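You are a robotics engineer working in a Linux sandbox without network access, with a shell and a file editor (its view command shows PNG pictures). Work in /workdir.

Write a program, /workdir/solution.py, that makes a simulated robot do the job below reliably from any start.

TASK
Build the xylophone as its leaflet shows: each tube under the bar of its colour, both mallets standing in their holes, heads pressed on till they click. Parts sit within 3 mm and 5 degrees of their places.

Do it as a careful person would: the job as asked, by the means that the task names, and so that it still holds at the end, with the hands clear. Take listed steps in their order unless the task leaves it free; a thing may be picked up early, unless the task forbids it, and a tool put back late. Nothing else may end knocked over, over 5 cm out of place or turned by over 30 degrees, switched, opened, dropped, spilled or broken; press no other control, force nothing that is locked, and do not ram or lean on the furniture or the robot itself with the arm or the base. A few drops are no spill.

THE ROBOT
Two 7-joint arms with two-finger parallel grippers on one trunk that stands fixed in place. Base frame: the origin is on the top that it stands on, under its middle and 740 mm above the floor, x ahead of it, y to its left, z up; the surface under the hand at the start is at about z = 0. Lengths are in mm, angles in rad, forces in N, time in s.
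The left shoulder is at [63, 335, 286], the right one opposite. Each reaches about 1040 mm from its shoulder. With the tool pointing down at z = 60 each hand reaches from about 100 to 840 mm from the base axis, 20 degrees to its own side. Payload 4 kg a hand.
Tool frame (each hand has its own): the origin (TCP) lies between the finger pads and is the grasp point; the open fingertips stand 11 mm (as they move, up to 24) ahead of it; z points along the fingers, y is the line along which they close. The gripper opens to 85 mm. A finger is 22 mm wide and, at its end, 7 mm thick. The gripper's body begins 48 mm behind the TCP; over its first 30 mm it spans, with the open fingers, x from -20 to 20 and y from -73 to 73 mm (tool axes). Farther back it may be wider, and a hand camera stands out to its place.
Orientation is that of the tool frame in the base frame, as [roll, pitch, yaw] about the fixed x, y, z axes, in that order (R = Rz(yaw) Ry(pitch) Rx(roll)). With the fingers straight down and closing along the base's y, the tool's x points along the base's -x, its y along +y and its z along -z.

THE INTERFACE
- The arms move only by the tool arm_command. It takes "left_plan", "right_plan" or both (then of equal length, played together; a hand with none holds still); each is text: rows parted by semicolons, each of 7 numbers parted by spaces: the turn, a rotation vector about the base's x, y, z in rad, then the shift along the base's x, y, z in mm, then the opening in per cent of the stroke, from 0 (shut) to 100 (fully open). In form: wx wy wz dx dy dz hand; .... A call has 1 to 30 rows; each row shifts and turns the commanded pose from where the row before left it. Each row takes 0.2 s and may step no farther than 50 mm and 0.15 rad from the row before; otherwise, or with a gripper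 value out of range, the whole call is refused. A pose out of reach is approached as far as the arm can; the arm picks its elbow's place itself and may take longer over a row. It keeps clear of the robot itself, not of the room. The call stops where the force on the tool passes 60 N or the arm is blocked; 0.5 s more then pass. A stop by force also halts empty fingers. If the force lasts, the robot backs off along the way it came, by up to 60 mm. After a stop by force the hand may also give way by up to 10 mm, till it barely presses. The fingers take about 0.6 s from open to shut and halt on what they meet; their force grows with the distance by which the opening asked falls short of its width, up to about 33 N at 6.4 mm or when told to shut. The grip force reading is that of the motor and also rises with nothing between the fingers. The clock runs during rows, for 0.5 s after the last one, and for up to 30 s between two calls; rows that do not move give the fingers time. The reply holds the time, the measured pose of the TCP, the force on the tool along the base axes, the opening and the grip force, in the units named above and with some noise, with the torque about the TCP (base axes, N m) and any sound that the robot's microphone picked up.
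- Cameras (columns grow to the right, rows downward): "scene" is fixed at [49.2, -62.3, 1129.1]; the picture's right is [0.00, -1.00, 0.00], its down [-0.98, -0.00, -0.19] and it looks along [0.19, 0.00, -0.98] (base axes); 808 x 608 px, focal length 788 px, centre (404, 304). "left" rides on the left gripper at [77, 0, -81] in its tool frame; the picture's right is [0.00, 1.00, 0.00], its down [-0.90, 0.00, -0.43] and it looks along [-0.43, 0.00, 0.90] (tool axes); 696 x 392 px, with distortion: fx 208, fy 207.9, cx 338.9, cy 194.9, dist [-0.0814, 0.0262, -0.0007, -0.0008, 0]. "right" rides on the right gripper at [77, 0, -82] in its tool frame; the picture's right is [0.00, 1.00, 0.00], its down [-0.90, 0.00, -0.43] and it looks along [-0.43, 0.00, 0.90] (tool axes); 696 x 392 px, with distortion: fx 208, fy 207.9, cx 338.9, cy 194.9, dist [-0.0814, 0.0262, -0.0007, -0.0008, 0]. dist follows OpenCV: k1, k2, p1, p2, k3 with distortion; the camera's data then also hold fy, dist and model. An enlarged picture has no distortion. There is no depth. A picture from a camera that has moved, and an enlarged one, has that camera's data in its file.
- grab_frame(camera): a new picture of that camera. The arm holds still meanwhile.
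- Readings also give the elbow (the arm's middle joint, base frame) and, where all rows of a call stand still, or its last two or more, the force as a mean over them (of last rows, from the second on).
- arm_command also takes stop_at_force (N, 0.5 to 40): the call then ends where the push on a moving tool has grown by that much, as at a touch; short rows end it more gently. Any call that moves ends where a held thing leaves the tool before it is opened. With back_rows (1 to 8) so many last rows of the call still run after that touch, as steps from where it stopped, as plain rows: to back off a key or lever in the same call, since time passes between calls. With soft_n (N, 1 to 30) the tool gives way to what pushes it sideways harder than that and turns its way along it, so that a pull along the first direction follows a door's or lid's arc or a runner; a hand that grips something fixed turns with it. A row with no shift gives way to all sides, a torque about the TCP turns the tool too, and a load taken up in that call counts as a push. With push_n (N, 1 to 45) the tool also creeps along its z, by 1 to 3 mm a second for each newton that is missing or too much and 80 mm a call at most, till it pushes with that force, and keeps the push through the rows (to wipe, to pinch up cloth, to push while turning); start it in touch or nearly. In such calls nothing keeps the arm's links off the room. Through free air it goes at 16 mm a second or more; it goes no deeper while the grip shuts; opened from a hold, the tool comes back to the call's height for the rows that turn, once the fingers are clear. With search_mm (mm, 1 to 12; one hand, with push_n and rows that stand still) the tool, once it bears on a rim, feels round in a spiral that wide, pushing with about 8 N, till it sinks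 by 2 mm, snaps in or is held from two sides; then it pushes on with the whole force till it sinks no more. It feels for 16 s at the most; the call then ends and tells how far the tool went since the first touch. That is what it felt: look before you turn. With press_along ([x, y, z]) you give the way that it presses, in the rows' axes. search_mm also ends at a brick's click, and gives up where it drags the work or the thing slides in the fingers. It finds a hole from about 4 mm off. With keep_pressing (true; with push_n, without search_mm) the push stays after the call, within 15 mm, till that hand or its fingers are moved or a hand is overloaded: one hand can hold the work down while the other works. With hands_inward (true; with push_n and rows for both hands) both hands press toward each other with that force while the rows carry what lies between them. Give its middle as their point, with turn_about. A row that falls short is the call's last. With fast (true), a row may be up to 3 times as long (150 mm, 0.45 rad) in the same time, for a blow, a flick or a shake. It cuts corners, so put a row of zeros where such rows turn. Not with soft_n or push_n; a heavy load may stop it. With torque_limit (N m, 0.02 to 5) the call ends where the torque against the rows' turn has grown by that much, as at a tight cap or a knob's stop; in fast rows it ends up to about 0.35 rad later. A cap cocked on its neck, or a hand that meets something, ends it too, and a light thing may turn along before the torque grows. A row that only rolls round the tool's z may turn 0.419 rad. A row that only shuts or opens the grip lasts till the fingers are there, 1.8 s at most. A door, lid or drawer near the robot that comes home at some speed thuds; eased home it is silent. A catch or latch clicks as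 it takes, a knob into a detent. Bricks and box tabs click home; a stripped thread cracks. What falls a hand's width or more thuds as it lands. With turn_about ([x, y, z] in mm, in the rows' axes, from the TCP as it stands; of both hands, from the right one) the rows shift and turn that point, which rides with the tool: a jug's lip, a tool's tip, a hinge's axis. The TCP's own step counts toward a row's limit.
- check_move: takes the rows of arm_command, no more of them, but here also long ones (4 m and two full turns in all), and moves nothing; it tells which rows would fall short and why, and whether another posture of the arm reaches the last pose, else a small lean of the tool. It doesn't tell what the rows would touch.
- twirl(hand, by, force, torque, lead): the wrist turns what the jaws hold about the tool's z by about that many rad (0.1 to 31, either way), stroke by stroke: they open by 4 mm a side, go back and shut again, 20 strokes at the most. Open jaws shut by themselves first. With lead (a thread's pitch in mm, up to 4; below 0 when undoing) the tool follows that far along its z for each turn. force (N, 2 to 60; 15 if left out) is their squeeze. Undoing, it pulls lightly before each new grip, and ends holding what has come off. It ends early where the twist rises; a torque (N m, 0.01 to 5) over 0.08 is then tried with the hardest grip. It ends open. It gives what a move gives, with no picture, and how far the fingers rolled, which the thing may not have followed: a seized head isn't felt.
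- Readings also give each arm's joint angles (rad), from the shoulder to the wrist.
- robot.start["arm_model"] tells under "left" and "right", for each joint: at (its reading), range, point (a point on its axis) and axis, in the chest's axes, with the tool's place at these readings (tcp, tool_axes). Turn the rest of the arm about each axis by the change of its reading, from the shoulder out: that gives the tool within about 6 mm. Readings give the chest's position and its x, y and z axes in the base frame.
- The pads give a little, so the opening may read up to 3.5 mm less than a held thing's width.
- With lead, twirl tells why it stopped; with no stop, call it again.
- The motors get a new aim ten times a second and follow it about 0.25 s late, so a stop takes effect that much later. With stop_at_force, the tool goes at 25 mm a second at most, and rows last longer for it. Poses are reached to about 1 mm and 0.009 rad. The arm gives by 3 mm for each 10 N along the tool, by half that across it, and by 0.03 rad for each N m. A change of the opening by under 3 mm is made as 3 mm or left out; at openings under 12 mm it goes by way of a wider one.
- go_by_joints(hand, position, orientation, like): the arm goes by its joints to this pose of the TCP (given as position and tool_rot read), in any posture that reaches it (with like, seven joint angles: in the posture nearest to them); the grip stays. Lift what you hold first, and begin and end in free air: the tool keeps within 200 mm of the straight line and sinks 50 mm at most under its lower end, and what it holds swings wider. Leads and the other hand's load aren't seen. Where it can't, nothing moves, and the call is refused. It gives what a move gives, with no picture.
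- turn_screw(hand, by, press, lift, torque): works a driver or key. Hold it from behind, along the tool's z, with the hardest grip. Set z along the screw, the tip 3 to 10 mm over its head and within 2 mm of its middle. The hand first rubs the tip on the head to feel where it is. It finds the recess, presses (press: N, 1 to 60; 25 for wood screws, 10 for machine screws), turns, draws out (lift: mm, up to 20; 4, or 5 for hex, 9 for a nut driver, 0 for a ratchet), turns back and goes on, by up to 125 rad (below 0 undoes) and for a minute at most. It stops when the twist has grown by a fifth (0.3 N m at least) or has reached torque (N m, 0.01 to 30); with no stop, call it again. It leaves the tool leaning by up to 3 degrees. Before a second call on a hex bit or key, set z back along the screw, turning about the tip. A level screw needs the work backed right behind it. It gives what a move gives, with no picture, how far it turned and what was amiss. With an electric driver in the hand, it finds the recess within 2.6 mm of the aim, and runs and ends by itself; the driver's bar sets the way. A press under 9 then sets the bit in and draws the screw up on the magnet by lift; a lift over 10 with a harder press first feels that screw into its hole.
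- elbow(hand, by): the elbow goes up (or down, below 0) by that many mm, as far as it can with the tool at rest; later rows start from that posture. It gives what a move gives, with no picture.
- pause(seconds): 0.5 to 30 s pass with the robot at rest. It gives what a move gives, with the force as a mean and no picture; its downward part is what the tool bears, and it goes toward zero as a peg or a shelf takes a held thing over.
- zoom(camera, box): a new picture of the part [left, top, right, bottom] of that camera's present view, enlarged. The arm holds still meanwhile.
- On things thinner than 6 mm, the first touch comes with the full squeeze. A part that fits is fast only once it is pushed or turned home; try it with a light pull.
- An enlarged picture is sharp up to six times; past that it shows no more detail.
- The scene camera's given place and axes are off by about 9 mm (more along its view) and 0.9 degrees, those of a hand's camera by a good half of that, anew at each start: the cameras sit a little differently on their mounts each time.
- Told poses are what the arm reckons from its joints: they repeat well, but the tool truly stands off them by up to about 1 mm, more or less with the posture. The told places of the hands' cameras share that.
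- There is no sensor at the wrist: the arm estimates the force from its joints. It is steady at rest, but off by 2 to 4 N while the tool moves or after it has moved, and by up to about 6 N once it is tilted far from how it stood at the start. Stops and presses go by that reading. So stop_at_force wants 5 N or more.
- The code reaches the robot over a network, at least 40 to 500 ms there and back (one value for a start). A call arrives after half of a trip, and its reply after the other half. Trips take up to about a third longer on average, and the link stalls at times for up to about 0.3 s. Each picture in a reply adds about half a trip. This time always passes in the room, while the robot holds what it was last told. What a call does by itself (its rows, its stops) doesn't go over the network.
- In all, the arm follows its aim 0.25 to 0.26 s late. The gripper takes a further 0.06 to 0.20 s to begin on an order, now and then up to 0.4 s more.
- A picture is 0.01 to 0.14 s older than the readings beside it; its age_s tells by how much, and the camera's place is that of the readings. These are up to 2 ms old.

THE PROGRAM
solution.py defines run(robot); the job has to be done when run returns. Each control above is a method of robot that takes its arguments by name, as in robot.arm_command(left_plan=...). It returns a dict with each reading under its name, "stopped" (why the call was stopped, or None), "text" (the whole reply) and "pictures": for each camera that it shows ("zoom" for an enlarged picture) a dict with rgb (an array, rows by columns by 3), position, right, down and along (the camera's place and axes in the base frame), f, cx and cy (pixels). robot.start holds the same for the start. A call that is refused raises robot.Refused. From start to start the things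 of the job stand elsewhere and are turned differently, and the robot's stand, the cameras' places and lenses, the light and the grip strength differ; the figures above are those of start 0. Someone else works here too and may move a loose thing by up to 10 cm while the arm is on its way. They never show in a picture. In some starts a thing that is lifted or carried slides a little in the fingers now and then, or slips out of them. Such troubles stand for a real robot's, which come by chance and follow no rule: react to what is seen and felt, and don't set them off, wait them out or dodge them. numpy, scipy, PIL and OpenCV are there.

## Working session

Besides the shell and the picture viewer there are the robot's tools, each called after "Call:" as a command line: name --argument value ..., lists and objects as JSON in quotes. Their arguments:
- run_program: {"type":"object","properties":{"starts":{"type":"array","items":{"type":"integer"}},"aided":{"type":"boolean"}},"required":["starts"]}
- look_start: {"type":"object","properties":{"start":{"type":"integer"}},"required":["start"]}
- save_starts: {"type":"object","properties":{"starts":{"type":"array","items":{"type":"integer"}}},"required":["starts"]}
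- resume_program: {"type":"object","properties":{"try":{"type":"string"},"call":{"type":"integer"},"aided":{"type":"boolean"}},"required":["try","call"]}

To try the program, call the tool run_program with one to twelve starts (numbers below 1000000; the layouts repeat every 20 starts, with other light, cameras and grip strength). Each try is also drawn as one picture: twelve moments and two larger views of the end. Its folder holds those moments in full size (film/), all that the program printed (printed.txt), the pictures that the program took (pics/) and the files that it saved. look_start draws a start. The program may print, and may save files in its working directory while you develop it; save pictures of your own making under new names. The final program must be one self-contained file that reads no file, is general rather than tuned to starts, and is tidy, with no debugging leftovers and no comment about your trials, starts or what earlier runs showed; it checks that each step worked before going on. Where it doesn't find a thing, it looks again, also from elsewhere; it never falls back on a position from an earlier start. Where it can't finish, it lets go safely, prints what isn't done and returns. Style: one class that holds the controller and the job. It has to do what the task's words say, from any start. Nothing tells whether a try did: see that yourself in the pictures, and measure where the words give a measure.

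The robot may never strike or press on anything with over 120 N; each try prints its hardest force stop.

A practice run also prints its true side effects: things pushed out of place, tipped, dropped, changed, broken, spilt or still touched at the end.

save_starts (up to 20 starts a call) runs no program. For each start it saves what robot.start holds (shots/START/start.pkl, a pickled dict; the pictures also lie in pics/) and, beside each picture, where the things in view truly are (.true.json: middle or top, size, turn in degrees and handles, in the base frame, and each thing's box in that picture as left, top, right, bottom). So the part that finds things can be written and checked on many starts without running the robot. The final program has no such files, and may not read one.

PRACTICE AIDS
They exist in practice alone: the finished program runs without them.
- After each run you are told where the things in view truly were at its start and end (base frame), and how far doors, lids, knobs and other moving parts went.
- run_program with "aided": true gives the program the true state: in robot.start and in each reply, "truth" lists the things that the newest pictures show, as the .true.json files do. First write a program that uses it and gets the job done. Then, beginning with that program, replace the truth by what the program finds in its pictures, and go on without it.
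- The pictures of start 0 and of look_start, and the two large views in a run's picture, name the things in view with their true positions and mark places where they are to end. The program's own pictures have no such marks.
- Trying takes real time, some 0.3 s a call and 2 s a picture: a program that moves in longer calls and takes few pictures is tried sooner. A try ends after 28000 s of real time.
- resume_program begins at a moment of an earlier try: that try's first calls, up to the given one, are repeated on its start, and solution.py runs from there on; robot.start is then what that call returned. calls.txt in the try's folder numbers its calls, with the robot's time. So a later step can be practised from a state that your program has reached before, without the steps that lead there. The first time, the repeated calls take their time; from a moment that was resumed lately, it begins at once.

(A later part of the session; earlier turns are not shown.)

```bash
cd /workdir && sed -n 1,520p src/f_job.py
```

```text
# ---------------------------------------------------------------- the job

SURE = 0.72                 # agreement from which a thing counts as seen
OVERVIEW = 120.0            # height over a grip from which its surroundings are looked at
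WORKPLACE = (400, 560)      # how far from the frame, in x and y, the job's own things may be
ELSEWHERE = (-70, 110, 0)   # shift of the second survey, if the first does not show the frame
ELBOW_HEIGHT = 420.0        # below this an elbow is raised
GUARD = 8.0                 # force at which a careful move ends
GIVE = 0.3                  # how far the arm gives for each newton
PRESSES = (12, 17, 22, 27)  # forces with which a head is pressed on, until it clicks
LEAN = 2.2                  # how far a mallet's head may stand off its place
SPREAD = 50.0               # opening of the fingers that drag a bar
AWKWARD = 5.0               # cost of a plan from which a change of grip is considered
SETBACKS = 10               # how often the work on one part may go wrong

# Offsets at which a seat is tried in turn, along the pads and across them.
PECKS = ((0, 0), (0, 0), (0, 1.5), (0, -1.5), (2, 0), (-2, 0), (4, 0), (-4, 0))


class XylophoneBuilder:
    """Drives the two arms, keeps what is known of the table, and builds the xylophone."""

    def __init__(self, robot):
        self.robot, self.state = robot, dict(robot.start)
        self.arms = {hand: read_arm(robot.start, hand) for hand in HANDS}
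        self.lenses = {hand: read_lens(robot.start["pictures"][hand], self.tool(hand))
                       for hand in HANDS}
        self.aims = {hand: self.tool(hand) for hand in HANDS}
        self.openings = dict.fromkeys(HANDS, STROKE)
        self.steps = kit()
        self.parts = list(chain(*self.steps))
        _, self.bars, self.sticks, self.heads = self.steps
        self.frame = self.leaflet = self.rest = None  # their poses, once they are found
        self.hand = HANDS[0]  # the working hand
        self.held = None      # the part in it, with the grip's pose and width
        self.part = None      # the part that is being worked on
        self.trying = None    # the hand and the tool pose to blame if that goes wrong
        self.frame_moved = self.clicked = self.reviewed = False

    # ------------------------------------------------------------ moving

    def reading(self, name):
        return np.array(self.state[f"{self.hand}_{name}"])

    def gap(self):
        return float(self.reading("finger_gap"))

    def tool(self, hand=None):
        hand = hand or self.hand
        turn = Rotation.from_euler("xyz", self.state[f"{hand}_tool_rot"]).as_rotvec()
        return pose(self.state[f"{hand}_position"], turn)

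    def load(self):
        """Points on the held part, in the tool's frame."""
        return skin(placed_solids(self.held.part.model, inverse(self.held.pose)), 8)

    def play(self, poses, stride=46.0, **options):
        """Lead the working hand through poses; False if something stopped it."""
        rows = plan_rows([self.aims[self.hand], *poses], self.openings[self.hand], stride)
        for first in range(0, len(rows), 30):
            plan = {f"{self.hand}_plan": "; ".join(rows[first:first + 30])}
            self.state.update(self.robot.arm_command(**plan, **options))
            self.aims[self.hand] = self.tool()
            self.clicked |= "heard: snap" in self.state["text"]
            self.check_hold()
            if self.state["stopped"]:
                return False
        lag = difference(poses[-1], self.tool())
        turn, shift = np.linalg.norm(lag.reshape(2, 3), axis=1)
        if "push_n" not in options:
            self.aims[self.hand] = nudged(poses[-1], lag * (0.3 if shift < 6 else 1))
        return shift < (2.5 if options else 6) and turn < 0.05

    def check_hold(self):
        if self.held and not -4 < self.gap() - self.held.width < 5:
            part, self.held = self.held.part, None
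            part.pose, part.last_seen = None, self.reading("position") * (1, 1, 0)
            raise RuntimeError(f"the {part.name} slipped out")

    def reach(self, *poses, stride=46.0):
        """Go through poses in free air; False if the arm falls short of the last."""
        for way in (poses, poses[-1:]):
            if self.play([*way, poses[-1]], stride):
                return True
            if self.state["stopped"]:
                raise RuntimeError(f"the {self.hand} hand was stopped")
        return False

    def move(self, *poses, stride=46.0):
        if not self.reach(*poses, stride=stride):
            raise RuntimeError(f"the {self.hand} hand did not get there")

    def feel(self, *poses, stride=5.0, force=GUARD):
        """Go slowly through poses; False if the hand touched something on the way."""
        return self.play(poses, stride, stop_at_force=force)

    def settle(self, target, tolerance=0.7):
        """Go to a nearby pose and correct until the held part's feet, or the TCP, are in place."""
        feet = [(0, 0, 0)]
        if self.held:
            feet = apply(inverse(self.held.pose), self.held.part.model.feet)
        for _ in range(4):
            self.move(target, stride=20)
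            if np.linalg.norm(apply(target - self.tool(), feet)[:, :2], axis=1).max() < tolerance:
                return

    def set_opening(self, gap):
        self.openings[self.hand] = gap
        self.play([self.aims[self.hand]])

    def go_by_joints(self, target):
        angles = posture(self.arms[self.hand], target)
        self.state.update(self.robot.go_by_joints(
            hand=self.hand, position=target[:3, 3].tolist(),
            orientation=Rotation.from_matrix(target[:3, :3]).as_euler("xyz").tolist(),
            like=None if angles is None else angles.tolist()))
        self.aims[self.hand] = target
        self.check_hold()

    def raise_elbow(self):
        lack = ELBOW_HEIGHT - self.reading("elbow")[2]
        if lack > 0:
            self.state.update(self.robot.elbow(hand=self.hand, by=float(lack + 120)))
            self.check_hold()

    def follow(self, way):
        """Go along a way, in short legs if the hand is slanted, as the elbow then tends to sink."""
        leg = 3 if max(tool[2, 2] for tool in way) > -0.8 else len(way)
        for first in range(0, len(way), leg):
            self.raise_elbow()
            if not self.reach(*way[first:first + leg]):
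                return False
        return True

    def cleared(self, way):
        """A way, shifted so that the hand and its load keep off the wall and over everything."""
        body = hand_points(round(max(self.gap(), self.openings[self.hand])))
        if self.held:
            body = np.vstack([body, self.load()])
        overreach = [max(0, apply(tool, body)[:, 0].max() - self.wall()) for tool in way]
        way = [pose((-excess, 0, 0)) @ tool for tool, excess in zip(way, overreach)]
        heights = np.maximum(self.heights(MARGINS[-1], wall=False), self.unknown_heights())
        lifts = [max(0, 25 - headroom(heights, apply(tool, body))) for tool in way]
        return [raised(tool, lift) for tool, lift in zip(way, maximum_filter1d(lifts, 3))]

    def travel(self, target):
        """Go to a far pose, by the joints if the arm cannot follow a way there."""
        arm = self.arms[self.hand]
        angles = posture(arm, target)
        if angles is None:
            raise RuntimeError(f"a pose is out of the {self.hand} hand's reach")
        wrist_turn = (self.reading("joint angles")[6] - angles[6]) * arm.axes[0, 2]
        way = self.cleared(sweep(arm.points[1], self.tool(), target, wrist_turn))
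        plan = "; ".join(plan_rows([self.tool(), *way, target], STROKE, stride=1e3, turn=3))
        verdict = self.robot.check_move(**{f"{self.hand}_plan": plan})
        if f"{self.hand} hand would fall short" in verdict or not self.follow([*way, target]):
            top = max(tool[2, 3] for tool in way) + 60
            self.reach(at_height(self.tool(), top))
            self.go_by_joints(at_height(target, top))
            self.move(target)
        self.raise_elbow()

    def parking(self):
        side = np.sign(self.arms[self.hand].points[1, 1])
        return downward((150, side * 650, 400), side * 1.3)

    def use(self, hand):
        """Make a hand the working one, with the other out of its way."""
        if hand != self.hand:
            self.travel(self.parking())
            self.hand = hand

    def hands(self):
        """Both hands, the working one first."""
        return sorted(HANDS, key=lambda hand: hand != self.hand)

    # ------------------------------------------------------------ what stands where

    def wall(self):
        """The x beyond which the hands do not go: just behind the leaflet."""
        if self.leaflet is None:
            return 1000.0
        return apply(self.leaflet, LEAFLET.solids[0].points)[:, 0].max() + 10

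    def heights(self, margin=0, without=None, loose=True, wall=True):
        """The height map of all that is known, but for one part and the one in the hand."""
        solids = [TRUNK] + [ARM_POST + arm.points[0] * (1, 1, 0) for arm in self.arms.values()]
        if wall:
            solids.append(block((self.wall(), 1050), (-1200, 1000), (0, 1000)))
        if self.leaflet is not None:
            solids += [apply(self.leaflet, step) for step in LEAFLET_STEPS]
        if self.frame is not None:
            solids += placed_solids(FRAME, self.frame)
        if self.rest is not None and loose:
            solids += placed_solids(REST, self.rest)
        for part in self.parts:
            left_out = part is without or self.held and part is self.held.part
            if part.pose is not None and not left_out and (loose or part.seated):
                solids += placed_solids(part.model, part.pose)
        return height_map(solids, margin)

    def maps(self, part):
        """The height maps on which the grips on a part are checked, from tight to roomy."""
        return [self.heights(margin, without=part) - (0 if margin else 1) for margin in MARGINS]

    def unknown_heights(self):
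        """How high things may stand that are not on the map, here and at the places next door."""
        if self.frame is None:
            return 90.0
        next_door = block((60, 700), (WORKPLACE[1] - 40, 1200), (0, 270))
        sides = [next_door * (1, side, 1) + self.frame[:3, 3] for side in (-1, 1)]
        return np.maximum(height_map(sides), 90)

    def seat(self, part):
        return self.frame @ part.seat

    def pivot(self, part):
        """The pose of the point about which a seated part can rock."""
        standing = part.base or part
        return pose(apply(self.seat(standing), standing.depth / 2 * UP))

    def shift_frame(self, frame):
        for part in self.parts:
            if part.seated:
                part.pose = frame @ inverse(self.frame) @ part.pose
        self.frame = frame

    # ------------------------------------------------------------ looking

    def photo(self, points):
        """An enlarged picture of the working hand's camera that shows these points."""
        lens, tool = self.lenses[self.hand], self.tool()
        self.state.update(self.robot.zoom(camera=self.hand, box=zoom_box(lens, tool, points)))
        return make_view(self.state["pictures"]["zoom"], lens, self.tool(), self.gap())

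    def survey(self, shift=(0, 0, 0)):
        """Pictures of the whole table, from both hands."""
        views, field = [], block((-140, 260), (-380, 380), (400,))
        for hand in self.hands():
            self.use(hand)
            self.set_opening(STROKE)
            first, second = (380, 60) if hand == "left" else (-620, -280)
            for x, y, pitch in ((330, first, -12), (400, first, 15),
                                (400, second, 15), (330, second, -12)):
                self.travel(downward(np.add((x, y, 390), shift), 0, pitch * DEG))
                views.append(self.photo(apply(self.tool(), field)))
        return views

    def assembly(self, frame):
        """The model and the height map of the frame as far as it is built, were it at a pose."""
        solids = [placed_solids(part.model, frame @ part.seat)
                  for part in self.parts if part.seated]
        return (frame_under([bar for bar in self.bars if bar.seated]),
                height_map(chain(placed_solids(FRAME, frame), *solids)))

    def sight_frame(self, view):
        """How well, and at which pose, a picture shows the frame, wherever that is."""
        found, tried = [], []
        for frame in frame_guesses(view):
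            if not any(alike(frame, other, 12, 0.14) for other in tried):
                tried.append(frame)
                model, heights = self.assembly(raised(frame, -12))
                for reach in (10, 4):
                    frame = fit([view], model, frame, (0.03, 0.03, 0.1, 15, 15, 10), reach, heights)
                score, share = agreement(view, model, frame, heights)
                found.append((score * (share > 0.25), frame))
        return best_of(found)

    def place_frame(self, views, guess):
        """Take up the level pose near a guess at which the frame fits all the pictures."""
        guess = levelled(guess)
        model, heights = self.assembly(guess)
        self.shift_frame(fit(views, model, guess, (1e-4, 1e-4, 0.03, 12, 12, 0.1), 12, heights))

    def find_frame(self, views):
        """Find the frame by its rings; False if no picture shows it."""
        score, frame = best_of(map(self.sight_frame, views))
        if score > 0.6:
            self.place_frame(views, frame)
        return score > 0.6

    def find_leaflet(self, views):
        """Find the leaflet, which stands behind the frame, so as to keep clear of it."""
        heights = height_map(placed_solids(FRAME, self.frame))
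        behind = pose(self.frame[:3, 3] + (140, 0, 0))
        views = [view for view in views if contour(view, LEAFLET, behind).share > 0.15]
        spread = (1e-4, 1e-4, 0.1, 50, 50, 0.1)
        found = [fit(views, LEAFLET, behind @ pose((x, y, 0)), spread, 40, heights)
                 for x in (-30, 10, 50) for y in (-60, 0, 60)]
        self.leaflet = max(found, key=lambda leaflet: sum(
            np.prod(agreement(view, LEAFLET, leaflet, heights)) for view in views))

    def find_parts(self, views):
        """Take up the places of all the parts that the pictures show at rest, and list those."""
        heights = self.heights(loose=False, wall=False)
        waiting = [part for part in self.parts if not part.seated
                   and (part.pose is None or at_rest(part.model, part.pose))]
        models = {id(part.model): part.model for part in waiting}.values()
        found = [(score, share, model, placed) for model in models for view in views
                 for score, share, placed in sightings(view, model, heights)
                 if share > (0.85 if model.kind == "stick" else 0.55)
                 and (np.abs(placed - self.frame)[:2, 3] < WORKPLACE).all()]
        found.sort(key=lambda item: -item[0] * min(item[1], 0.9))
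        seen = []
        for score, _, model, placed in found:
            middle = middle_of(model, placed)
            twins = [part for part in self.parts if part.model is model]
            free = [twin for twin in twins if twin in waiting]
            taken = seen + [twin for twin in twins if twin not in waiting]
            if not free or any(distance(other, middle) < 20 for other in taken):
                continue
            part = min(free, key=lambda twin: distance(twin, middle))
            moved = distance(part, middle)
            needed = SURE if part.pose is None else SURE - 0.1 if moved < 12 else SURE + 0.1
            if score > needed and moved <= STRAY:
                part.pose, part.last_seen = placed, middle
                waiting.remove(part)
                seen.append(part)
        self.find_rest()
        return seen

    def find_rest(self):
        """The rest lies under the two sticks as long as they lie side by side."""
        sticks = [stick.pose for stick in self.sticks
                  if stick.pose is not None and at_rest(stick.model, stick.pose)]
        if len(sticks) == 2 and sticks[0][:3, 2] @ sticks[1][:3, 2] > 0.99:
            first, second = (apply(stick, STICK_LENGTH / 2 * UP) for stick in sticks)
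            x, y, _ = sticks[0][:3, 2] + sticks[1][:3, 2]
            if abs(np.linalg.norm(first - second) - NOTCH_SPACING) < 6:
                self.rest = pose((first + second) / 2 * (1, 1, 0), np.arctan2(y, x) * UP)

    def find_fallen(self, part, views, spot):
        """Take up a lost part's pose if the pictures show it fallen over or lying on something."""
        known = placed_solids(FRAME, self.frame)[1:] + placed_solids(LEAFLET, self.leaflet)
        for other in self.parts:
            if other.pose is not None and other is not part:
                known += placed_solids(other.model, other.pose)
        heights = self.heights(without=part, wall=False)
        _, placed = best_of(tumbles(views, part.model, spot, known, heights))
        if placed is not None:
            part.pose = on_table(part.model, placed)

    def find_way_up(self, head):
        """A head looks much the same however it lies, so it is looked at from all round."""
        middle = middle_of(head.model, head.pose)
        views = self.look_at(middle, (0, 1.4, 2.8, -1.4, -2.6), slant=0.8, radius=60)
        if views:
            heights = self.heights(without=head, wall=False)
            _, placed = best_of(attitudes(views, head.model, middle, heights))
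            head.pose = on_table(head.model, placed)

    def lookouts(self, hand, point, away, yaws, slant):
        """For each yaw that allows it, a tool pose from which the camera looks down at a point."""
        arm, lens = self.arms[hand], self.lenses[hand]
        maps = [np.maximum(self.heights(25), self.unknown_heights())]
        back = pose(-lens.mount[:3, 3] - away * unit(np.array([-slant, 0, 1])))
        leans = np.vstack([(0, 0, 0), circle(0.35, count=8), circle(0.7, count=8)])
        x, y, _ = point - arm.points[1]
        for yaw in np.arctan2(y, x) + np.array(yaws):
            tools = [pose(point, lean) @ downward((0, 0, 0), yaw) @ back for lean in leans]
            options = [Record(tool=tool, cost=np.linalg.norm(lean) + crowding(maps, tool, [STROKE]))
                       for lean, tool in zip(leans, tools)]
            best = cheapest(arm, options, 0)
            if best:
                yield best.tool

    def calibrate(self):
        """Find how the working hand's camera sits on its mount, from three views of the frame."""
        lens, views, frames = self.lenses[self.hand], [], []
        top = apply(self.frame, block((-75, 75), (-145, 145), (PLATE_TOP,)))
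        for tool in list(self.lookouts(self.hand, top.mean(axis=0), 260, (-1.3, 0.1, 1.5), 0.15)):
            self.travel(tool)
            view = self.photo(top)
            score, frame = self.sight_frame(view)
            if score > SURE:
                views.append(view)
                frames.append(frame)
        if len(views) > 1:
            correction, error = mount_correction(views, frames)
            lens.mount, lens.sure = lens.mount @ correction, error < 1.5
            for view in views:
                view.camera = view.tool @ lens.mount
            self.place_frame(views, frames[0])

    def past_load(self, view):
        """The view without what the part in the hand hides."""
        if not self.held:
            return view
        placed = view.tool @ inverse(self.held.pose)
        return masked(view, placed_solids(self.held.part.model, placed))

    def follow_frame(self, view):
        """The frame's pose in a picture, or None if it is gone; its known pose follows in part."""
        view, heights = self.past_load(view), self.heights(wall=False)
        for shift in (0.4, 1.5):
            spread = (1e-4, 1e-4, 0.001, shift, shift, 0.3)
            frame = fit([view], FRAME, self.frame, spread, 4, heights)
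            score, share = agreement(view, FRAME, frame, heights)
            if score > 0.5:
                step = share * difference(self.frame, frame)
                self.shift_frame(levelled(nudged(self.frame, step)))
                return frame
        return None if share > 0.1 and score < 0.35 else self.frame

    def follow_stick(self, stick, view):
        """Bring a standing stick's pose up to date: the frame's pose, or None if it is gone."""
        view, heights = self.past_load(view), self.heights(without=stick, wall=False)
        spread = (0.02, 0.02, 1e-4, 0.3, 0.3, 0.1)
        placed = fit([view], stick.model, stick.pose, spread, 4, heights, self.pivot(stick))
        if agreement(view, stick.model, placed, heights)[0] < 0.4:
            return None
        stick.pose = placed
        return self.frame

    def look_around(self):
        """The first look: the frame, the leaflet, the cameras' mounts and the parts."""
        views = self.survey()
        for lens in self.lenses.values():
            lens.cast = colour_cast([view for view in views if view.lens is lens])
        if not self.find_frame(views) and not self.find_frame(self.survey(ELSEWHERE)):
            raise RuntimeError("the frame is not in sight")
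        self.find_leaflet(views)
        for hand in self.hands():
            self.use(hand)
            self.calibrate()
        if not any(lens.sure for lens in self.lenses.values()):
            raise RuntimeError("neither camera could be measured on the frame")
        for view in views:
            view.camera = view.tool @ view.lens.mount
        self.find_leaflet(views)
        self.find_parts(views)

    def spots(self, point):
        """Where to look for a thing: at a point, if there is one, and then all round the frame."""
        spots = [self.frame[:3, 3] + (x, y, 0) for x in (-190, 130) for y in (-400, -135, 135, 400)]
        if point is None:
            return spots
        return [point] + sorted(spots, key=lambda spot: np.linalg.norm(spot - point))

    def look_at(self, spot, yaws=(0, 2, -2), slant=0.36, radius=200):
        """Pictures of a spot from several sides, by the hand that gets most of them."""
        hands = [self.hand] if self.held else self.hands()
        tools = {hand: list(self.lookouts(hand, spot, 330, yaws, slant)) for hand in hands}
        self.use(max(hands, key=lambda hand: len(tools[hand])))
        if not self.held:
            self.openings[self.hand] = STROKE
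        return [self.past_load(self.photo(circle(radius, spot)))
                for tool in tools[self.hand] if self.attempt(self.travel, tool)]

    def look_for_frame(self):
        spots = self.spots(self.frame[:3, 3] + PLATE_TOP * UP)
        if not any(self.find_frame(self.look_at(spot)) for spot in spots):
            raise RuntimeError("the frame is not in sight")
        self.frame_moved = False

    def look_for(self, part):
        """Search for a lost part, which may be seated, lie as it was laid out, or have fallen."""
        part.searches += 1
        for spot in self.spots(part.last_seen):
            views = self.look_at(spot)
            if not views:
                continue
            if any(self.sits(part, [view]) for view in views) or self.sits(part, views):
                return
            self.find_parts(views)
            heights = self.heights(without=part, wall=False)
            if part.pose is None or support(views, part.model, part.pose, heights)[0] < SURE:
                near = spot if part.pose is None else middle_of(part.model, part.pose)
                self.find_fallen(part, views + self.look_at(near, (-1, 1, 2.8)), near)
            if part.pose is not None:
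                if part in self.heads:
                    self.find_way_up(part)
                return
        raise RuntimeError(f"the {part.name} is not in sight")

    def sits(self, part, views):
        """Whether pictures show a part in its seat; it then counts as seated."""
        seat, heights = self.seat(part), self.heights(without=part, wall=False)
        reach, needed = (8, 0.4) if part.base else (4, 0.55)
        spread = (0.02, 0.02, 0.005, 0.4, 0.4, 4)
        placed = fit(views, part.model, seat, spread, reach, heights, self.pivot(part))
        score, share = support(views, part.model, placed, heights)
        if score > needed and share > 0.2:
            part.seated = abs(placed[2, 3] - seat[2, 3]) < 3.5
            if part.seated or len(views) > 1:
                part.pose = seat if part.seated and not part.base else placed
        return part.seated

    def review(self):
        """Look over the bars and the heads; one that is not seen in its seat counts as lost."""
        views = self.look_at(self.frame[:3, 3] + PIN_TOP * UP)
        for part in self.bars + self.heads:
            known, part.seated = part.pose, False
            if not any(self.sits(part, [view]) for view in views):
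                part.pose, part.last_seen = None, middle_of(part.model, known)
        self.reviewed = not self.due()

    # ------------------------------------------------------------ planning

    def due(self):
        """The parts of the leaflet's first unfinished step that are not yet seated."""
        waiting = ([part for part in step if not part.seated] for step in self.steps)
        return next(filter(None, waiting), [])

    def spare_places(self, part):
        """Poses in which a part can be set down clear of the others, the nearest first."""
        model, near, floor = part.model, middle_of(part.model, part.pose), 0
        spots = [self.frame[:3, 3] + (x, side * y, 0)
                 for x in (-130, -30, 70) for y in range(230, 480, 60) for side in (-1, 1)]
        if model.kind == "stick":
            places = [self.rest @ notch for notch in NOTCHES if self.rest is not None]
            floor = REST_TOP
        elif model.kind == "bar":
            places = [pose(spot, yaw * DEG * UP) for spot in spots for yaw in range(0, 360, 45)]
        else:
            places = map(pose, spots)
        heights = self.heights(20, without=part)
        body = skin([piece.points for piece in model.solids], 8)
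```

```bash
cd /workdir && sed -n 520,1030p src/f_job.py
```

```text
        body = skin([piece.points for piece in model.solids], 8)
        free = [placed for placed in places
                if height_under(heights, apply(placed, body)).max() <= floor]
        return sorted(free, key=lambda placed: np.linalg.norm(placed[:3, 3] - near))

    def goals_aside(self, part):
        """Where a part may be let go: as it was laid out, or also tipped if it has fallen."""
        places = self.spare_places(part)
        if part in self.sticks or at_rest(part.model, part.pose):
            return places
        return [placed @ tip for placed in places[:32] for tip in tipped(part.model)]

    def ways_to_take(self, part, placed, grip, maps):
        """The tool poses that give a grip on a part at a pose, with an opening and a cost."""
        options = []
        most_roll = 0.14 if at_rest(part.model, placed) else 0.72
        for spin in spins(part.model):
            tool = placed @ spin @ grip.pose
            roll = abs(tool[2, 1])
            if tool[2, 2] >= -0.45 or roll >= most_roll:
                continue
            room, gap = min(
                (crowding(maps, tool, [grip.width + extra, grip.width]) + price, grip.width + extra)
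                for extra, price in ((20, 0), (12, 0.3), (7, 0.9)))
            eye = apply(raised(tool, 30), self.lenses[self.hand].mount[:3, 3])
            pads = apply(tool, [(finger_tip(grip.width) - 12) * UP])
            hidden = not in_sight(maps[0], pads, eye)[0]
            cost = room + 2 * hidden + 3 * max(roll - 0.14, 0) + mistrust(part, tool)
            options.append(Record(tool=tool, width=grip.width, gap=gap, room=room, cost=cost))
        return options

    def ways_to_leave(self, part, grip, maps, goals):
        """The tool poses that bring a part in a grip to one of some goals, with drop and cost."""
        options, gaps = [], [grip.width + 6, grip.width]
        for goal, spin in product(goals, spins(part.model)[::1 if len(goals) == 1 else 3]):
            tool = goal @ spin @ grip.pose
            if tool[2, 2] >= 0.05 or abs(tool[2, 1]) >= 0.75:
                continue
            drops = part.model.drops if alike(goal, self.seat(part), 1) else (0,)
            cost, drop = min((crowding(maps, raised(tool, drop), gaps) + 0.12 * drop, drop)
                             for drop in drops)
            cost += mistrust(part, tool) + (0 if part in self.sticks else 6 * (1 - goal[2, 2]))
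            options.append(Record(tool=tool, goal=goal, spin=spin, drop=drop, cost=cost))
        return options

    def plan_for(self, part, placed, goals, limit=np.inf):
        """The cheapest hand and grip that take a part from a pose to a goal, or None."""
        maps = self.maps(part)
        best = None
        for grip in grips(part.model):
            if grip.cost >= limit:
                break
            takes = self.ways_to_take(part, placed, grip, maps)
            if all(np.isinf(option.cost) for option in takes):
                continue
            leaves = self.ways_to_leave(part, grip, maps, goals)
            for hand in HANDS:
                take = self.lenses[hand].sure and cheapest(self.arms[hand], takes, OVERVIEW)
                leave = take and cheapest(self.arms[hand], leaves, part.depth + 60)
                if leave:
                    cost = (grip.cost + take.cost + leave.cost + (hand != self.hand)
                            + sum(failure.hand == hand for failure in part.failures))
                    if cost < limit:
                        best, limit = Record(hand=hand, take=take, leave=leave, cost=cost), cost
        return best

    def plan(self, part):
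        """How to seat a part, or to set it aside if it is not due or gives a better grip then."""
        due, seat = part in self.due(), self.seat(part)
        direct = self.plan_for(part, part.pose, [seat]) if due else None
        if direct and direct.cost < AWKWARD or np.isinf(self.ease(part)):
            return direct
        goals = [goal for goal in self.goals_aside(part) if not alike(goal, part.pose, 25, 1)]
        if due and at_rest(part.model, part.pose):
            limit = direct.cost - 1.5 if direct else np.inf
            goals = [goal for goal in goals[:24] if self.plan_for(part, goal, [seat], limit)]
        return goals and self.plan_for(part, part.pose, goals) or direct

    def drags(self, bar):
        """The shifts over the table that are free for a bar, each with what the grip costs then."""
        seated = [part for part in self.parts if part.seated]
        heights = self.supposing(seated, None, lambda: self.heights(without=bar))
        middle = middle_of(bar.model, bar.pose)
        body = middle + (skin(placed_solids(bar.model, bar.pose), 4) - middle) * (0.98, 0.85, 0.85)
        for angle, length in product(np.arange(0, 360, 45) * DEG, (25, 50, 90, 140)):
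            shift = length * direction(yaw_of(bar.pose) + angle)
            if not any(height_under(heights, body + share * shift).any()
                       for share in np.linspace(0.1, 1, 10)):
                ease = self.supposing([bar], pose(shift) @ bar.pose, lambda: self.ease(bar))
                yield shift, length / 40 + ease

    def plan_drag(self, part):
        """How to draw a bar that lies on the table to where the fingers have room, or None."""
        top = np.vstack(placed_solids(part.model, part.pose))[:, 2].max()
        if part not in self.bars or top > part.model.width + 3 or self.ease(part) < AWKWARD:
            return None
        x, y, _ = middle_of(part.model, part.pose)
        presses = [downward((x, y, top), yaw_of(part.pose) + side * 90 * DEG, pitch * DEG)
                   @ pose((np.sign(pitch) * PAD_HALF_WIDTH, 0, -finger_tip(SPREAD)))
                   for side in (-1, 1) for pitch in (0, -15, 15, -30, 30)]
        maps, plans = self.maps(part), []
        for shift, cost in self.drags(part):
            options = []
            for tool in presses:
                room = max(crowding(maps, pose(share * shift + 2 * UP) @ tool, [SPREAD])
                           for share in (0, 0.5, 1))
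                price = cost + room + 4 * (1 + tool[2, 2]) + mistrust(part, tool)
                options.append(Record(tool=tool, shift=shift, cost=price))
            for hand in HANDS:
                best = self.lenses[hand].sure and cheapest(self.arms[hand], options, OVERVIEW)
                if best and posture(self.arms[hand], pose(shift) @ best.tool) is not None:
                    plans.append(Record(hand=hand, part=part, **vars(best)))
        return min(plans, key=lambda plan: plan.cost, default=None)

    def neighbours(self, point, reach):
        """The loose parts round a point, the nearest first."""
        near = [part for part in self.parts
                if part.pose is not None and not part.seated and distance(part, point) < reach]
        return sorted(near, key=lambda part: distance(part, point))

    def supposing(self, parts, placed, question):
        """The answer to a question if these parts were at a pose, or gone."""
        poses = [part.pose for part in parts]
        for part in parts:
            part.pose = placed
        try:
            return question()
        finally:
            for part, before in zip(parts, poses):
                part.pose = before

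    def trapped_by(self, part):
        """A loose part that would be hard to take from under this one, once it is seated."""
        seat = self.seat(part)
        for other in self.neighbours(seat[:3, 3], 220) if part in self.bars else ():
            if other is not part:
                later = self.supposing([part], seat, lambda: self.ease(other))
                if later > 2.5 and later > self.ease(other) + 1 and self.plan(other):
                    return other
        return None

    def blocked_by(self, part):
        """The nearest neighbour that can be taken, if this part has a roomy grip without them."""
        near = self.neighbours(middle_of(part.model, part.pose), 170)[1:]
        if not self.supposing(near, None, lambda: self.roomy(part)):
            return None
        return next(filter(self.roomy, near), None)

    def roomy(self, part):
        plan = self.plan(part)
        return bool(plan) and plan.cost < CROWDING_COSTS[1]

    def ease(self, part):
        """The cost of the best grip on a part, wherever it is to go."""
        maps = self.maps(part)
        best = np.inf
        for grip in grips(part.model):
            if grip.cost < best:
                takes = self.ways_to_take(part, part.pose, grip, maps)
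                for arm in self.arms.values():
                    take = takes and cheapest(arm, takes, OVERVIEW)
                    best = min(best, grip.cost + take.cost) if take else best
        return best

    def choose(self, waiting):
        """The part to handle next: one that is due or in the way; None if none can be taken."""
        waiting = sorted(waiting, key=lambda part: (at_rest(part.model, part.pose), part.setbacks))
        easy = next(filter(self.roomy, waiting), None)
        if easy:
            return self.trapped_by(easy) or easy
        blockers = filter(None, map(self.blocked_by, waiting))
        return next(chain(blockers, filter(self.plan, waiting)), None)

    # ------------------------------------------------------------ taking

    def confirm(self, part, view=None):
        """Measure a loose part's place anew."""
        model, usual = part.model, at_rest(part.model, part.pose)
        view = view or self.photo(np.vstack(placed_solids(model, part.pose)))
        heights = self.heights(without=part, loose=False, wall=False)
        tilt, needed = (1e-4, 0.55) if usual else (0.01, 0.35)
        spread = (tilt, tilt, 0.03, 3, 3, 0.1 if usual and part in self.bars else 1)
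        axes = pose(middle_of(model, part.pose))
        placed = fit([view], model, part.pose, spread, 4, heights, axes)
        score, share = agreement(view, model, placed, heights)
        if score > needed:
            part.pose, part.last_seen = on_table(model, placed), middle_of(model, placed)
        elif share > 0.1:
            part.pose = None
            raise RuntimeError(f"the {part.name} is not where it was")

    def hover(self, part):
        """Go over a part and look at it and its surroundings, until the plan for it holds."""
        for crowded in (0, 1.5, 1.5, 1.5):
            plan = self.plan(part)
            if not plan:
                break
            take, grip = plan.take, inverse(part.pose) @ plan.take.tool
            self.use(plan.hand)
            self.trying = Record(hand=self.hand, tool=take.tool)
            self.openings[self.hand] = STROKE
            self.travel(raised(take.tool, OVERVIEW))
            view = self.photo(circle(120, middle_of(part.model, part.pose)))
            if part not in self.find_parts([view]):
                self.confirm(part, view)
            maps, bearable = self.maps(part), max(take.room, crowded)
            for tool in (part.pose @ spin @ grip for spin in spins(part.model)):
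                if (alike(tool, take.tool, 20, 0.13)
                        and crowding(maps, tool, [take.gap, take.width]) <= bearable):
                    take.tool = tool
                    return plan
        raise RuntimeError(f"there is no grip on the {part.name}")

    def take(self, part):
        """Pick a part up, with looks at it from close by and just before the fingers shut."""
        plan = self.hover(part)
        grip = inverse(part.pose) @ plan.take.tool
        self.openings[self.hand] = plan.take.gap
        self.move(raised(plan.take.tool, OVERVIEW), drawn_back(plan.take.tool, 30), stride=30)
        try:
            self.confirm(part)
            tool = part.pose @ grip
            if not self.feel(drawn_back(tool, 20), tool):
                raise RuntimeError(f"the fingers touched something beside the {part.name}")
            self.confirm(part)
            self.set_opening(0)
            width = width_held(part.model, self.gap())
            self.held = Record(part=part, width=width,
                               pose=centred(part.model, inverse(part.pose) @ self.tool(), width))
            self.check_hold()
        except RuntimeError:
            self.let_go(plan.take.gap)
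            raise
        part.searches = 0
        self.move(raised(self.tool(), 40), stride=15)
        self.draw_out()
        return plan

    def draw_out(self):
        """Draw the lifted part sideways out from under anything that overhangs it."""
        heights, load = self.heights(MARGINS[2]), apply(self.tool(), self.load())
        if headroom(heights, load) < 0:
            body = np.vstack([load, apply(self.tool(), hand_points(round(self.held.width)))])
            for shift in np.vstack([circle(length, count=12) for length in (15, 30, 50, 80)]):
                if headroom(heights, body + shift) > 0:
                    self.feel(pose(shift) @ self.tool())
                    return

    def let_go(self, gap):
        """Open the fingers and draw the hand up."""
        self.held = None
        self.set_opening(gap)
        self.move(drawn_back(self.tool(), 25), stride=10)
        self.move(raised(self.tool(), 70), stride=30)

    def measure_grip(self, view):
        """Find how the part sits between the fingers, in case it has slid."""
        axes = view.tool @ pose((finger_tip(self.held.width) - 6) * UP)
        guess = view.tool @ inverse(self.held.pose)
        score, placed = best_of(slides(view, self.held.part.model, guess, axes))
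        if score < 0.22:
            raise RuntimeError(f"the {self.held.part.name} is not seen between the fingers")
        self.held.pose = inverse(placed) @ view.tool

    # ------------------------------------------------------------ seating

    def carry(self, part, goals, height):
        """Bring the held part over the best of its goals."""
        ways = self.ways_to_leave(part, self.held, self.maps(part), goals)
        leave = cheapest(self.arms[self.hand], ways, height, len(ways))
        if not leave:
            raise RuntimeError(f"there is no room to set the {part.name} down")
        self.trying = Record(hand=self.hand, tool=leave.tool)
        self.travel(raised(leave.tool, height))
        return leave

    def aim(self, part, spin, wary):
        """Look at the held part and its seat: the tool's poses at the seat's mouth and in it.

        A wary look takes a seat that it does not see as a sign that the frame has been moved.
        """
        placed = self.tool() @ inverse(self.held.pose)
        body = circle(15, 40 * UP) if part in self.sticks else part.model.solids[0].points
        view = self.photo(np.vstack([apply(placed, body), circle(15, placed[:3, 3]),
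                                     circle(35, self.seat(part)[:3, 3] + part.depth * UP)]))
        self.measure_grip(view)
        frame = self.follow_stick(part.base, view) if part.base else self.follow_frame(view)
        if frame is None and wary:
            self.frame_moved, self.trying = True, None
            raise RuntimeError("the frame is not where it was")
        if frame is None and part.base:
            part.base.pose, part.base.seated = None, False
            raise RuntimeError(f"the {part.base.name} is not seen standing")
        frame = self.frame if frame is None else frame
        home = frame @ part.seat @ spin @ self.held.pose
        return pose(self.lean(part) + part.depth * UP) @ home, home

    def lean(self, part):
        """How far the tip of the stick that is to bear a part leans out of the upright."""
        if not part.base:
            return np.zeros(3)
        return apply(part.base.pose - self.seat(part.base), STICK_LENGTH * UP)

    def enter(self, part, mouth, drop):
        """Lower the held part from over its seat's mouth; False if it does not go in."""
        def depth():
            return mouth[2, 3] - self.tool()[2, 3]

        self.settle(raised(mouth, 4))
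        self.feel(raised(mouth, -7), stride=2)
        if depth() < part.model.entry or part.base:
            return depth() > part.model.entry
        way = part.depth - drop - 0.5
        self.feel(raised(self.aims[self.hand], depth() - way), force=1.5 * GUARD)
        if depth() < 0.6 * way or part not in self.bars:
            return depth() > 0.6 * way
        grip = self.held.pose
        self.measure_grip(self.photo(placed_solids(part.model, self.tool() @ inverse(grip))[0]))
        return alike(grip, self.held.pose, 6, 0.05)

    def press(self, home):
        """Push down toward a pose, harder each time until it clicks; False if nothing is met."""
        self.clicked = False
        self.settle(at_height(home, self.tool()[2, 3]))
        for force in PRESSES:
            unhindered = self.feel(raised(home, 2 - GIVE * force), stride=2, force=force)
            if self.clicked:
                return True
        return not unhindered

    def press_from_above(self, head, home):
        """Press on a head with the shut fingertips, as the grip was too weak to make it click."""
        edge = PAD_HALF_WIDTH * np.round(np.clip(10 * home[2, 0], -1, 1))
        top = apply(self.seat(head), HEAD_HEIGHT * UP)
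        tool = pose(top - apply(home, (-edge, 0, finger_tip(0)))) @ home
        self.set_opening(0)
        self.move(raised(tool, 50), raised(tool, 12), stride=20)
        self.press(raised(tool, -2))
        self.let_go(head.model.width + 12)

    def finish_mallet(self, head, home):
        """Let go of a head on its stick, see that it has clicked, and set the mallet straight."""
        self.held, head.pose, head.last_seen = None, None, self.seat(head)[:3, 3]
        gap = head.model.width + 12
        self.feel(raised(home, -1), stride=2)
        home = at_height(home, self.tool()[2, 3] + 0.5)
        self.settle(home)
        self.let_go(gap)
        if not self.clicked:
            self.press_from_above(head, home)
        for _ in range(3):
            self.check_seat(head)
            lean = (head.pose - self.seat(head))[:3, 3] * (1, 1, 0)
            if np.linalg.norm(lean) < LEAN:
                return
            self.move(raised(pose(lean) @ home, 60))
            self.feel(pose(lean) @ home, stride=10)
            self.set_opening(0)
            home = pose(-0.3 * lean) @ home
            self.settle(home)
            self.let_go(gap)

    def insert(self, part, wary=True):
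        """Carry the held part to its seat, lower it in, let go and check that it sits."""
        for _ in range(2):
            grip = self.held.pose
            leave = self.carry(part, [self.seat(part)], part.depth + 55)
            mouth, home = self.aim(part, leave.spin, wary)
            if alike(grip, self.held.pose, 2.5, 0.04):
                break
        for along, aside in PECKS:
            self.move(raised(mouth, 30 if part.base else 18), stride=20)
            mouth, home = self.aim(part, leave.spin, wary)
            sideways = unit(mouth[:3, 1] * (1, 1, 0))
            offset = pose(along * np.cross(sideways, UP) + aside * sideways)
            if self.enter(part, offset @ mouth, leave.drop) and (not part.base or self.press(home)):
                break
            self.move(at_height(self.tool(), mouth[2, 3] + 8), stride=10)
        else:
            self.frame_moved = wary
            raise RuntimeError(f"the {part.name} does not go in")
        if part.base:
            self.finish_mallet(part, home)
        else:
            self.let_go(part.model.width + 6)
            self.check_seat(part)

    def check_seat(self, part):
        """Look at a part that has just been let go in its seat."""
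        part.pose, part.last_seen = self.seat(part), self.seat(part)[:3, 3]
        view = self.photo(np.vstack([circle(70, middle_of(part.model, part.pose)),
                                     *placed_solids(part.model, part.pose)]))
        self.follow_frame(view)
        part.pose, part.seated = None, False
        if not self.sits(part, [view]):
            raise RuntimeError(f"the {part.name} does not sit")

    def set_aside(self, part, places=None):
        """Set the held part down at one of these places, or wherever there is room."""
        leave = self.carry(part, places or self.goals_aside(part), 45)
        self.feel(raised(leave.tool, 20), raised(leave.tool, -3))
        part.pose = leave.goal if at_rest(part.model, leave.goal) else None
        part.last_seen = middle_of(part.model, leave.goal)
        self.let_go(self.held.width + 12)

    def put_down(self):
        """Lower what the hand still holds until it rests, and let go."""
        self.feel(at_height(self.tool(), 0))
        self.let_go(STROKE)

    def make_room(self, waiting):
        """Draw a bar that is wedged in out into the open, under two fingertips."""
        near = [self.neighbours(middle_of(part.model, part.pose), 80) for part in waiting]
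        plan = next(filter(None, map(self.plan_drag, chain(waiting, *near))), None)
        if not plan:
            self.part.pose = None
            raise RuntimeError(f"there is no grip on the {self.part.name}")
        bar = self.part = plan.part
        bar.setbacks += 1
        self.use(plan.hand)
        self.trying, self.openings[self.hand] = plan, SPREAD
        self.travel(raised(plan.tool, OVERVIEW))
        self.move(raised(plan.tool, 30), stride=30)
        press = inverse(bar.pose) @ plan.tool
        self.confirm(bar)
        self.feel(raised(bar.pose @ press, 10), raised(bar.pose @ press, -6), stride=3)
        self.play([pose(plan.shift) @ self.tool()], stride=6, push_n=GUARD, press_along=[0, 0, -1])
        bar.pose, bar.last_seen = None, middle_of(bar.model, bar.pose) + plan.shift
        self.let_go(SPREAD)

    # ------------------------------------------------------------ the whole

    def unfold(self):
        """Bring both arms from their starting postures to the sides."""
        for hand in HANDS:
            self.hand = hand
            x, y, _ = position = self.reading("position")
            self.move(pose((min(x, 420), y, 410) - position) @ self.tool())
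        for hand in HANDS:
            self.hand = hand
            self.go_by_joints(self.parking())
        self.hand = HANDS[0]

    def handle(self, part):
        """Take a part and seat it, or set it aside if that is the plan."""
        self.part = part
        goal = self.take(part).leave.goal
        if alike(goal, self.seat(part), 10):
            self.insert(part)
        else:
            part.setbacks += 1
            self.set_aside(part, [goal])

    def advance(self, waiting):
        """Do the next thing that the job needs."""
        self.trying = None
        found = [part for part in waiting if part.pose is not None]
        lost = [part for part in self.parts if part.pose is None
                and (part.searches < 2 or part in waiting and not found)]
        if self.frame_moved:
            self.look_for_frame()
            if self.held:
                self.insert(self.held.part, wary=False)
        elif self.held:
            self.set_aside(self.held.part)
        elif lost:
            self.part = lost[0]
            self.look_for(self.part)
        elif not waiting:
            self.review()
        else:
            self.part = found[0]
            chosen = self.choose(found)
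            if chosen:
                self.handle(chosen)
            else:
                self.make_room(found)

    def attempt(self, action, *arguments):
        """Do something; False, with a word on why, if it went wrong."""
        try:
            action(*arguments)
        except (RuntimeError, ValueError, cv2.error, self.robot.Refused) as trouble:
            print(f"Setback: {trouble}.")
            return False
        return True

    def withdraw(self):
        """Set down what is still held, take the hand out of the way and tell how the job stands."""
        if self.held:
            self.attempt(self.set_aside, self.held.part)
        if self.held:
            self.attempt(self.put_down)
        self.attempt(self.travel, self.parking())
        missing = [part.name for part in self.parts if not part.seated]
        print(f"Not in place: {', '.join(missing)}." if missing else "The xylophone is built.")

    def build(self):
        """Work until a last look shows the whole, or until one part has had too many setbacks."""
        ready = any(self.attempt(self.unfold) and self.attempt(self.look_around) for _ in range(2))
        while ready and not self.reviewed and all(part.setbacks < SETBACKS for part in self.parts):
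            if not self.attempt(self.advance, self.due()):
                self.part.setbacks += 1
                if self.trying and self.part.pose is not None:
                    self.part.failures.append(self.trying)
        self.withdraw()


def run(robot):
    XylophoneBuilder(robot).build()
```

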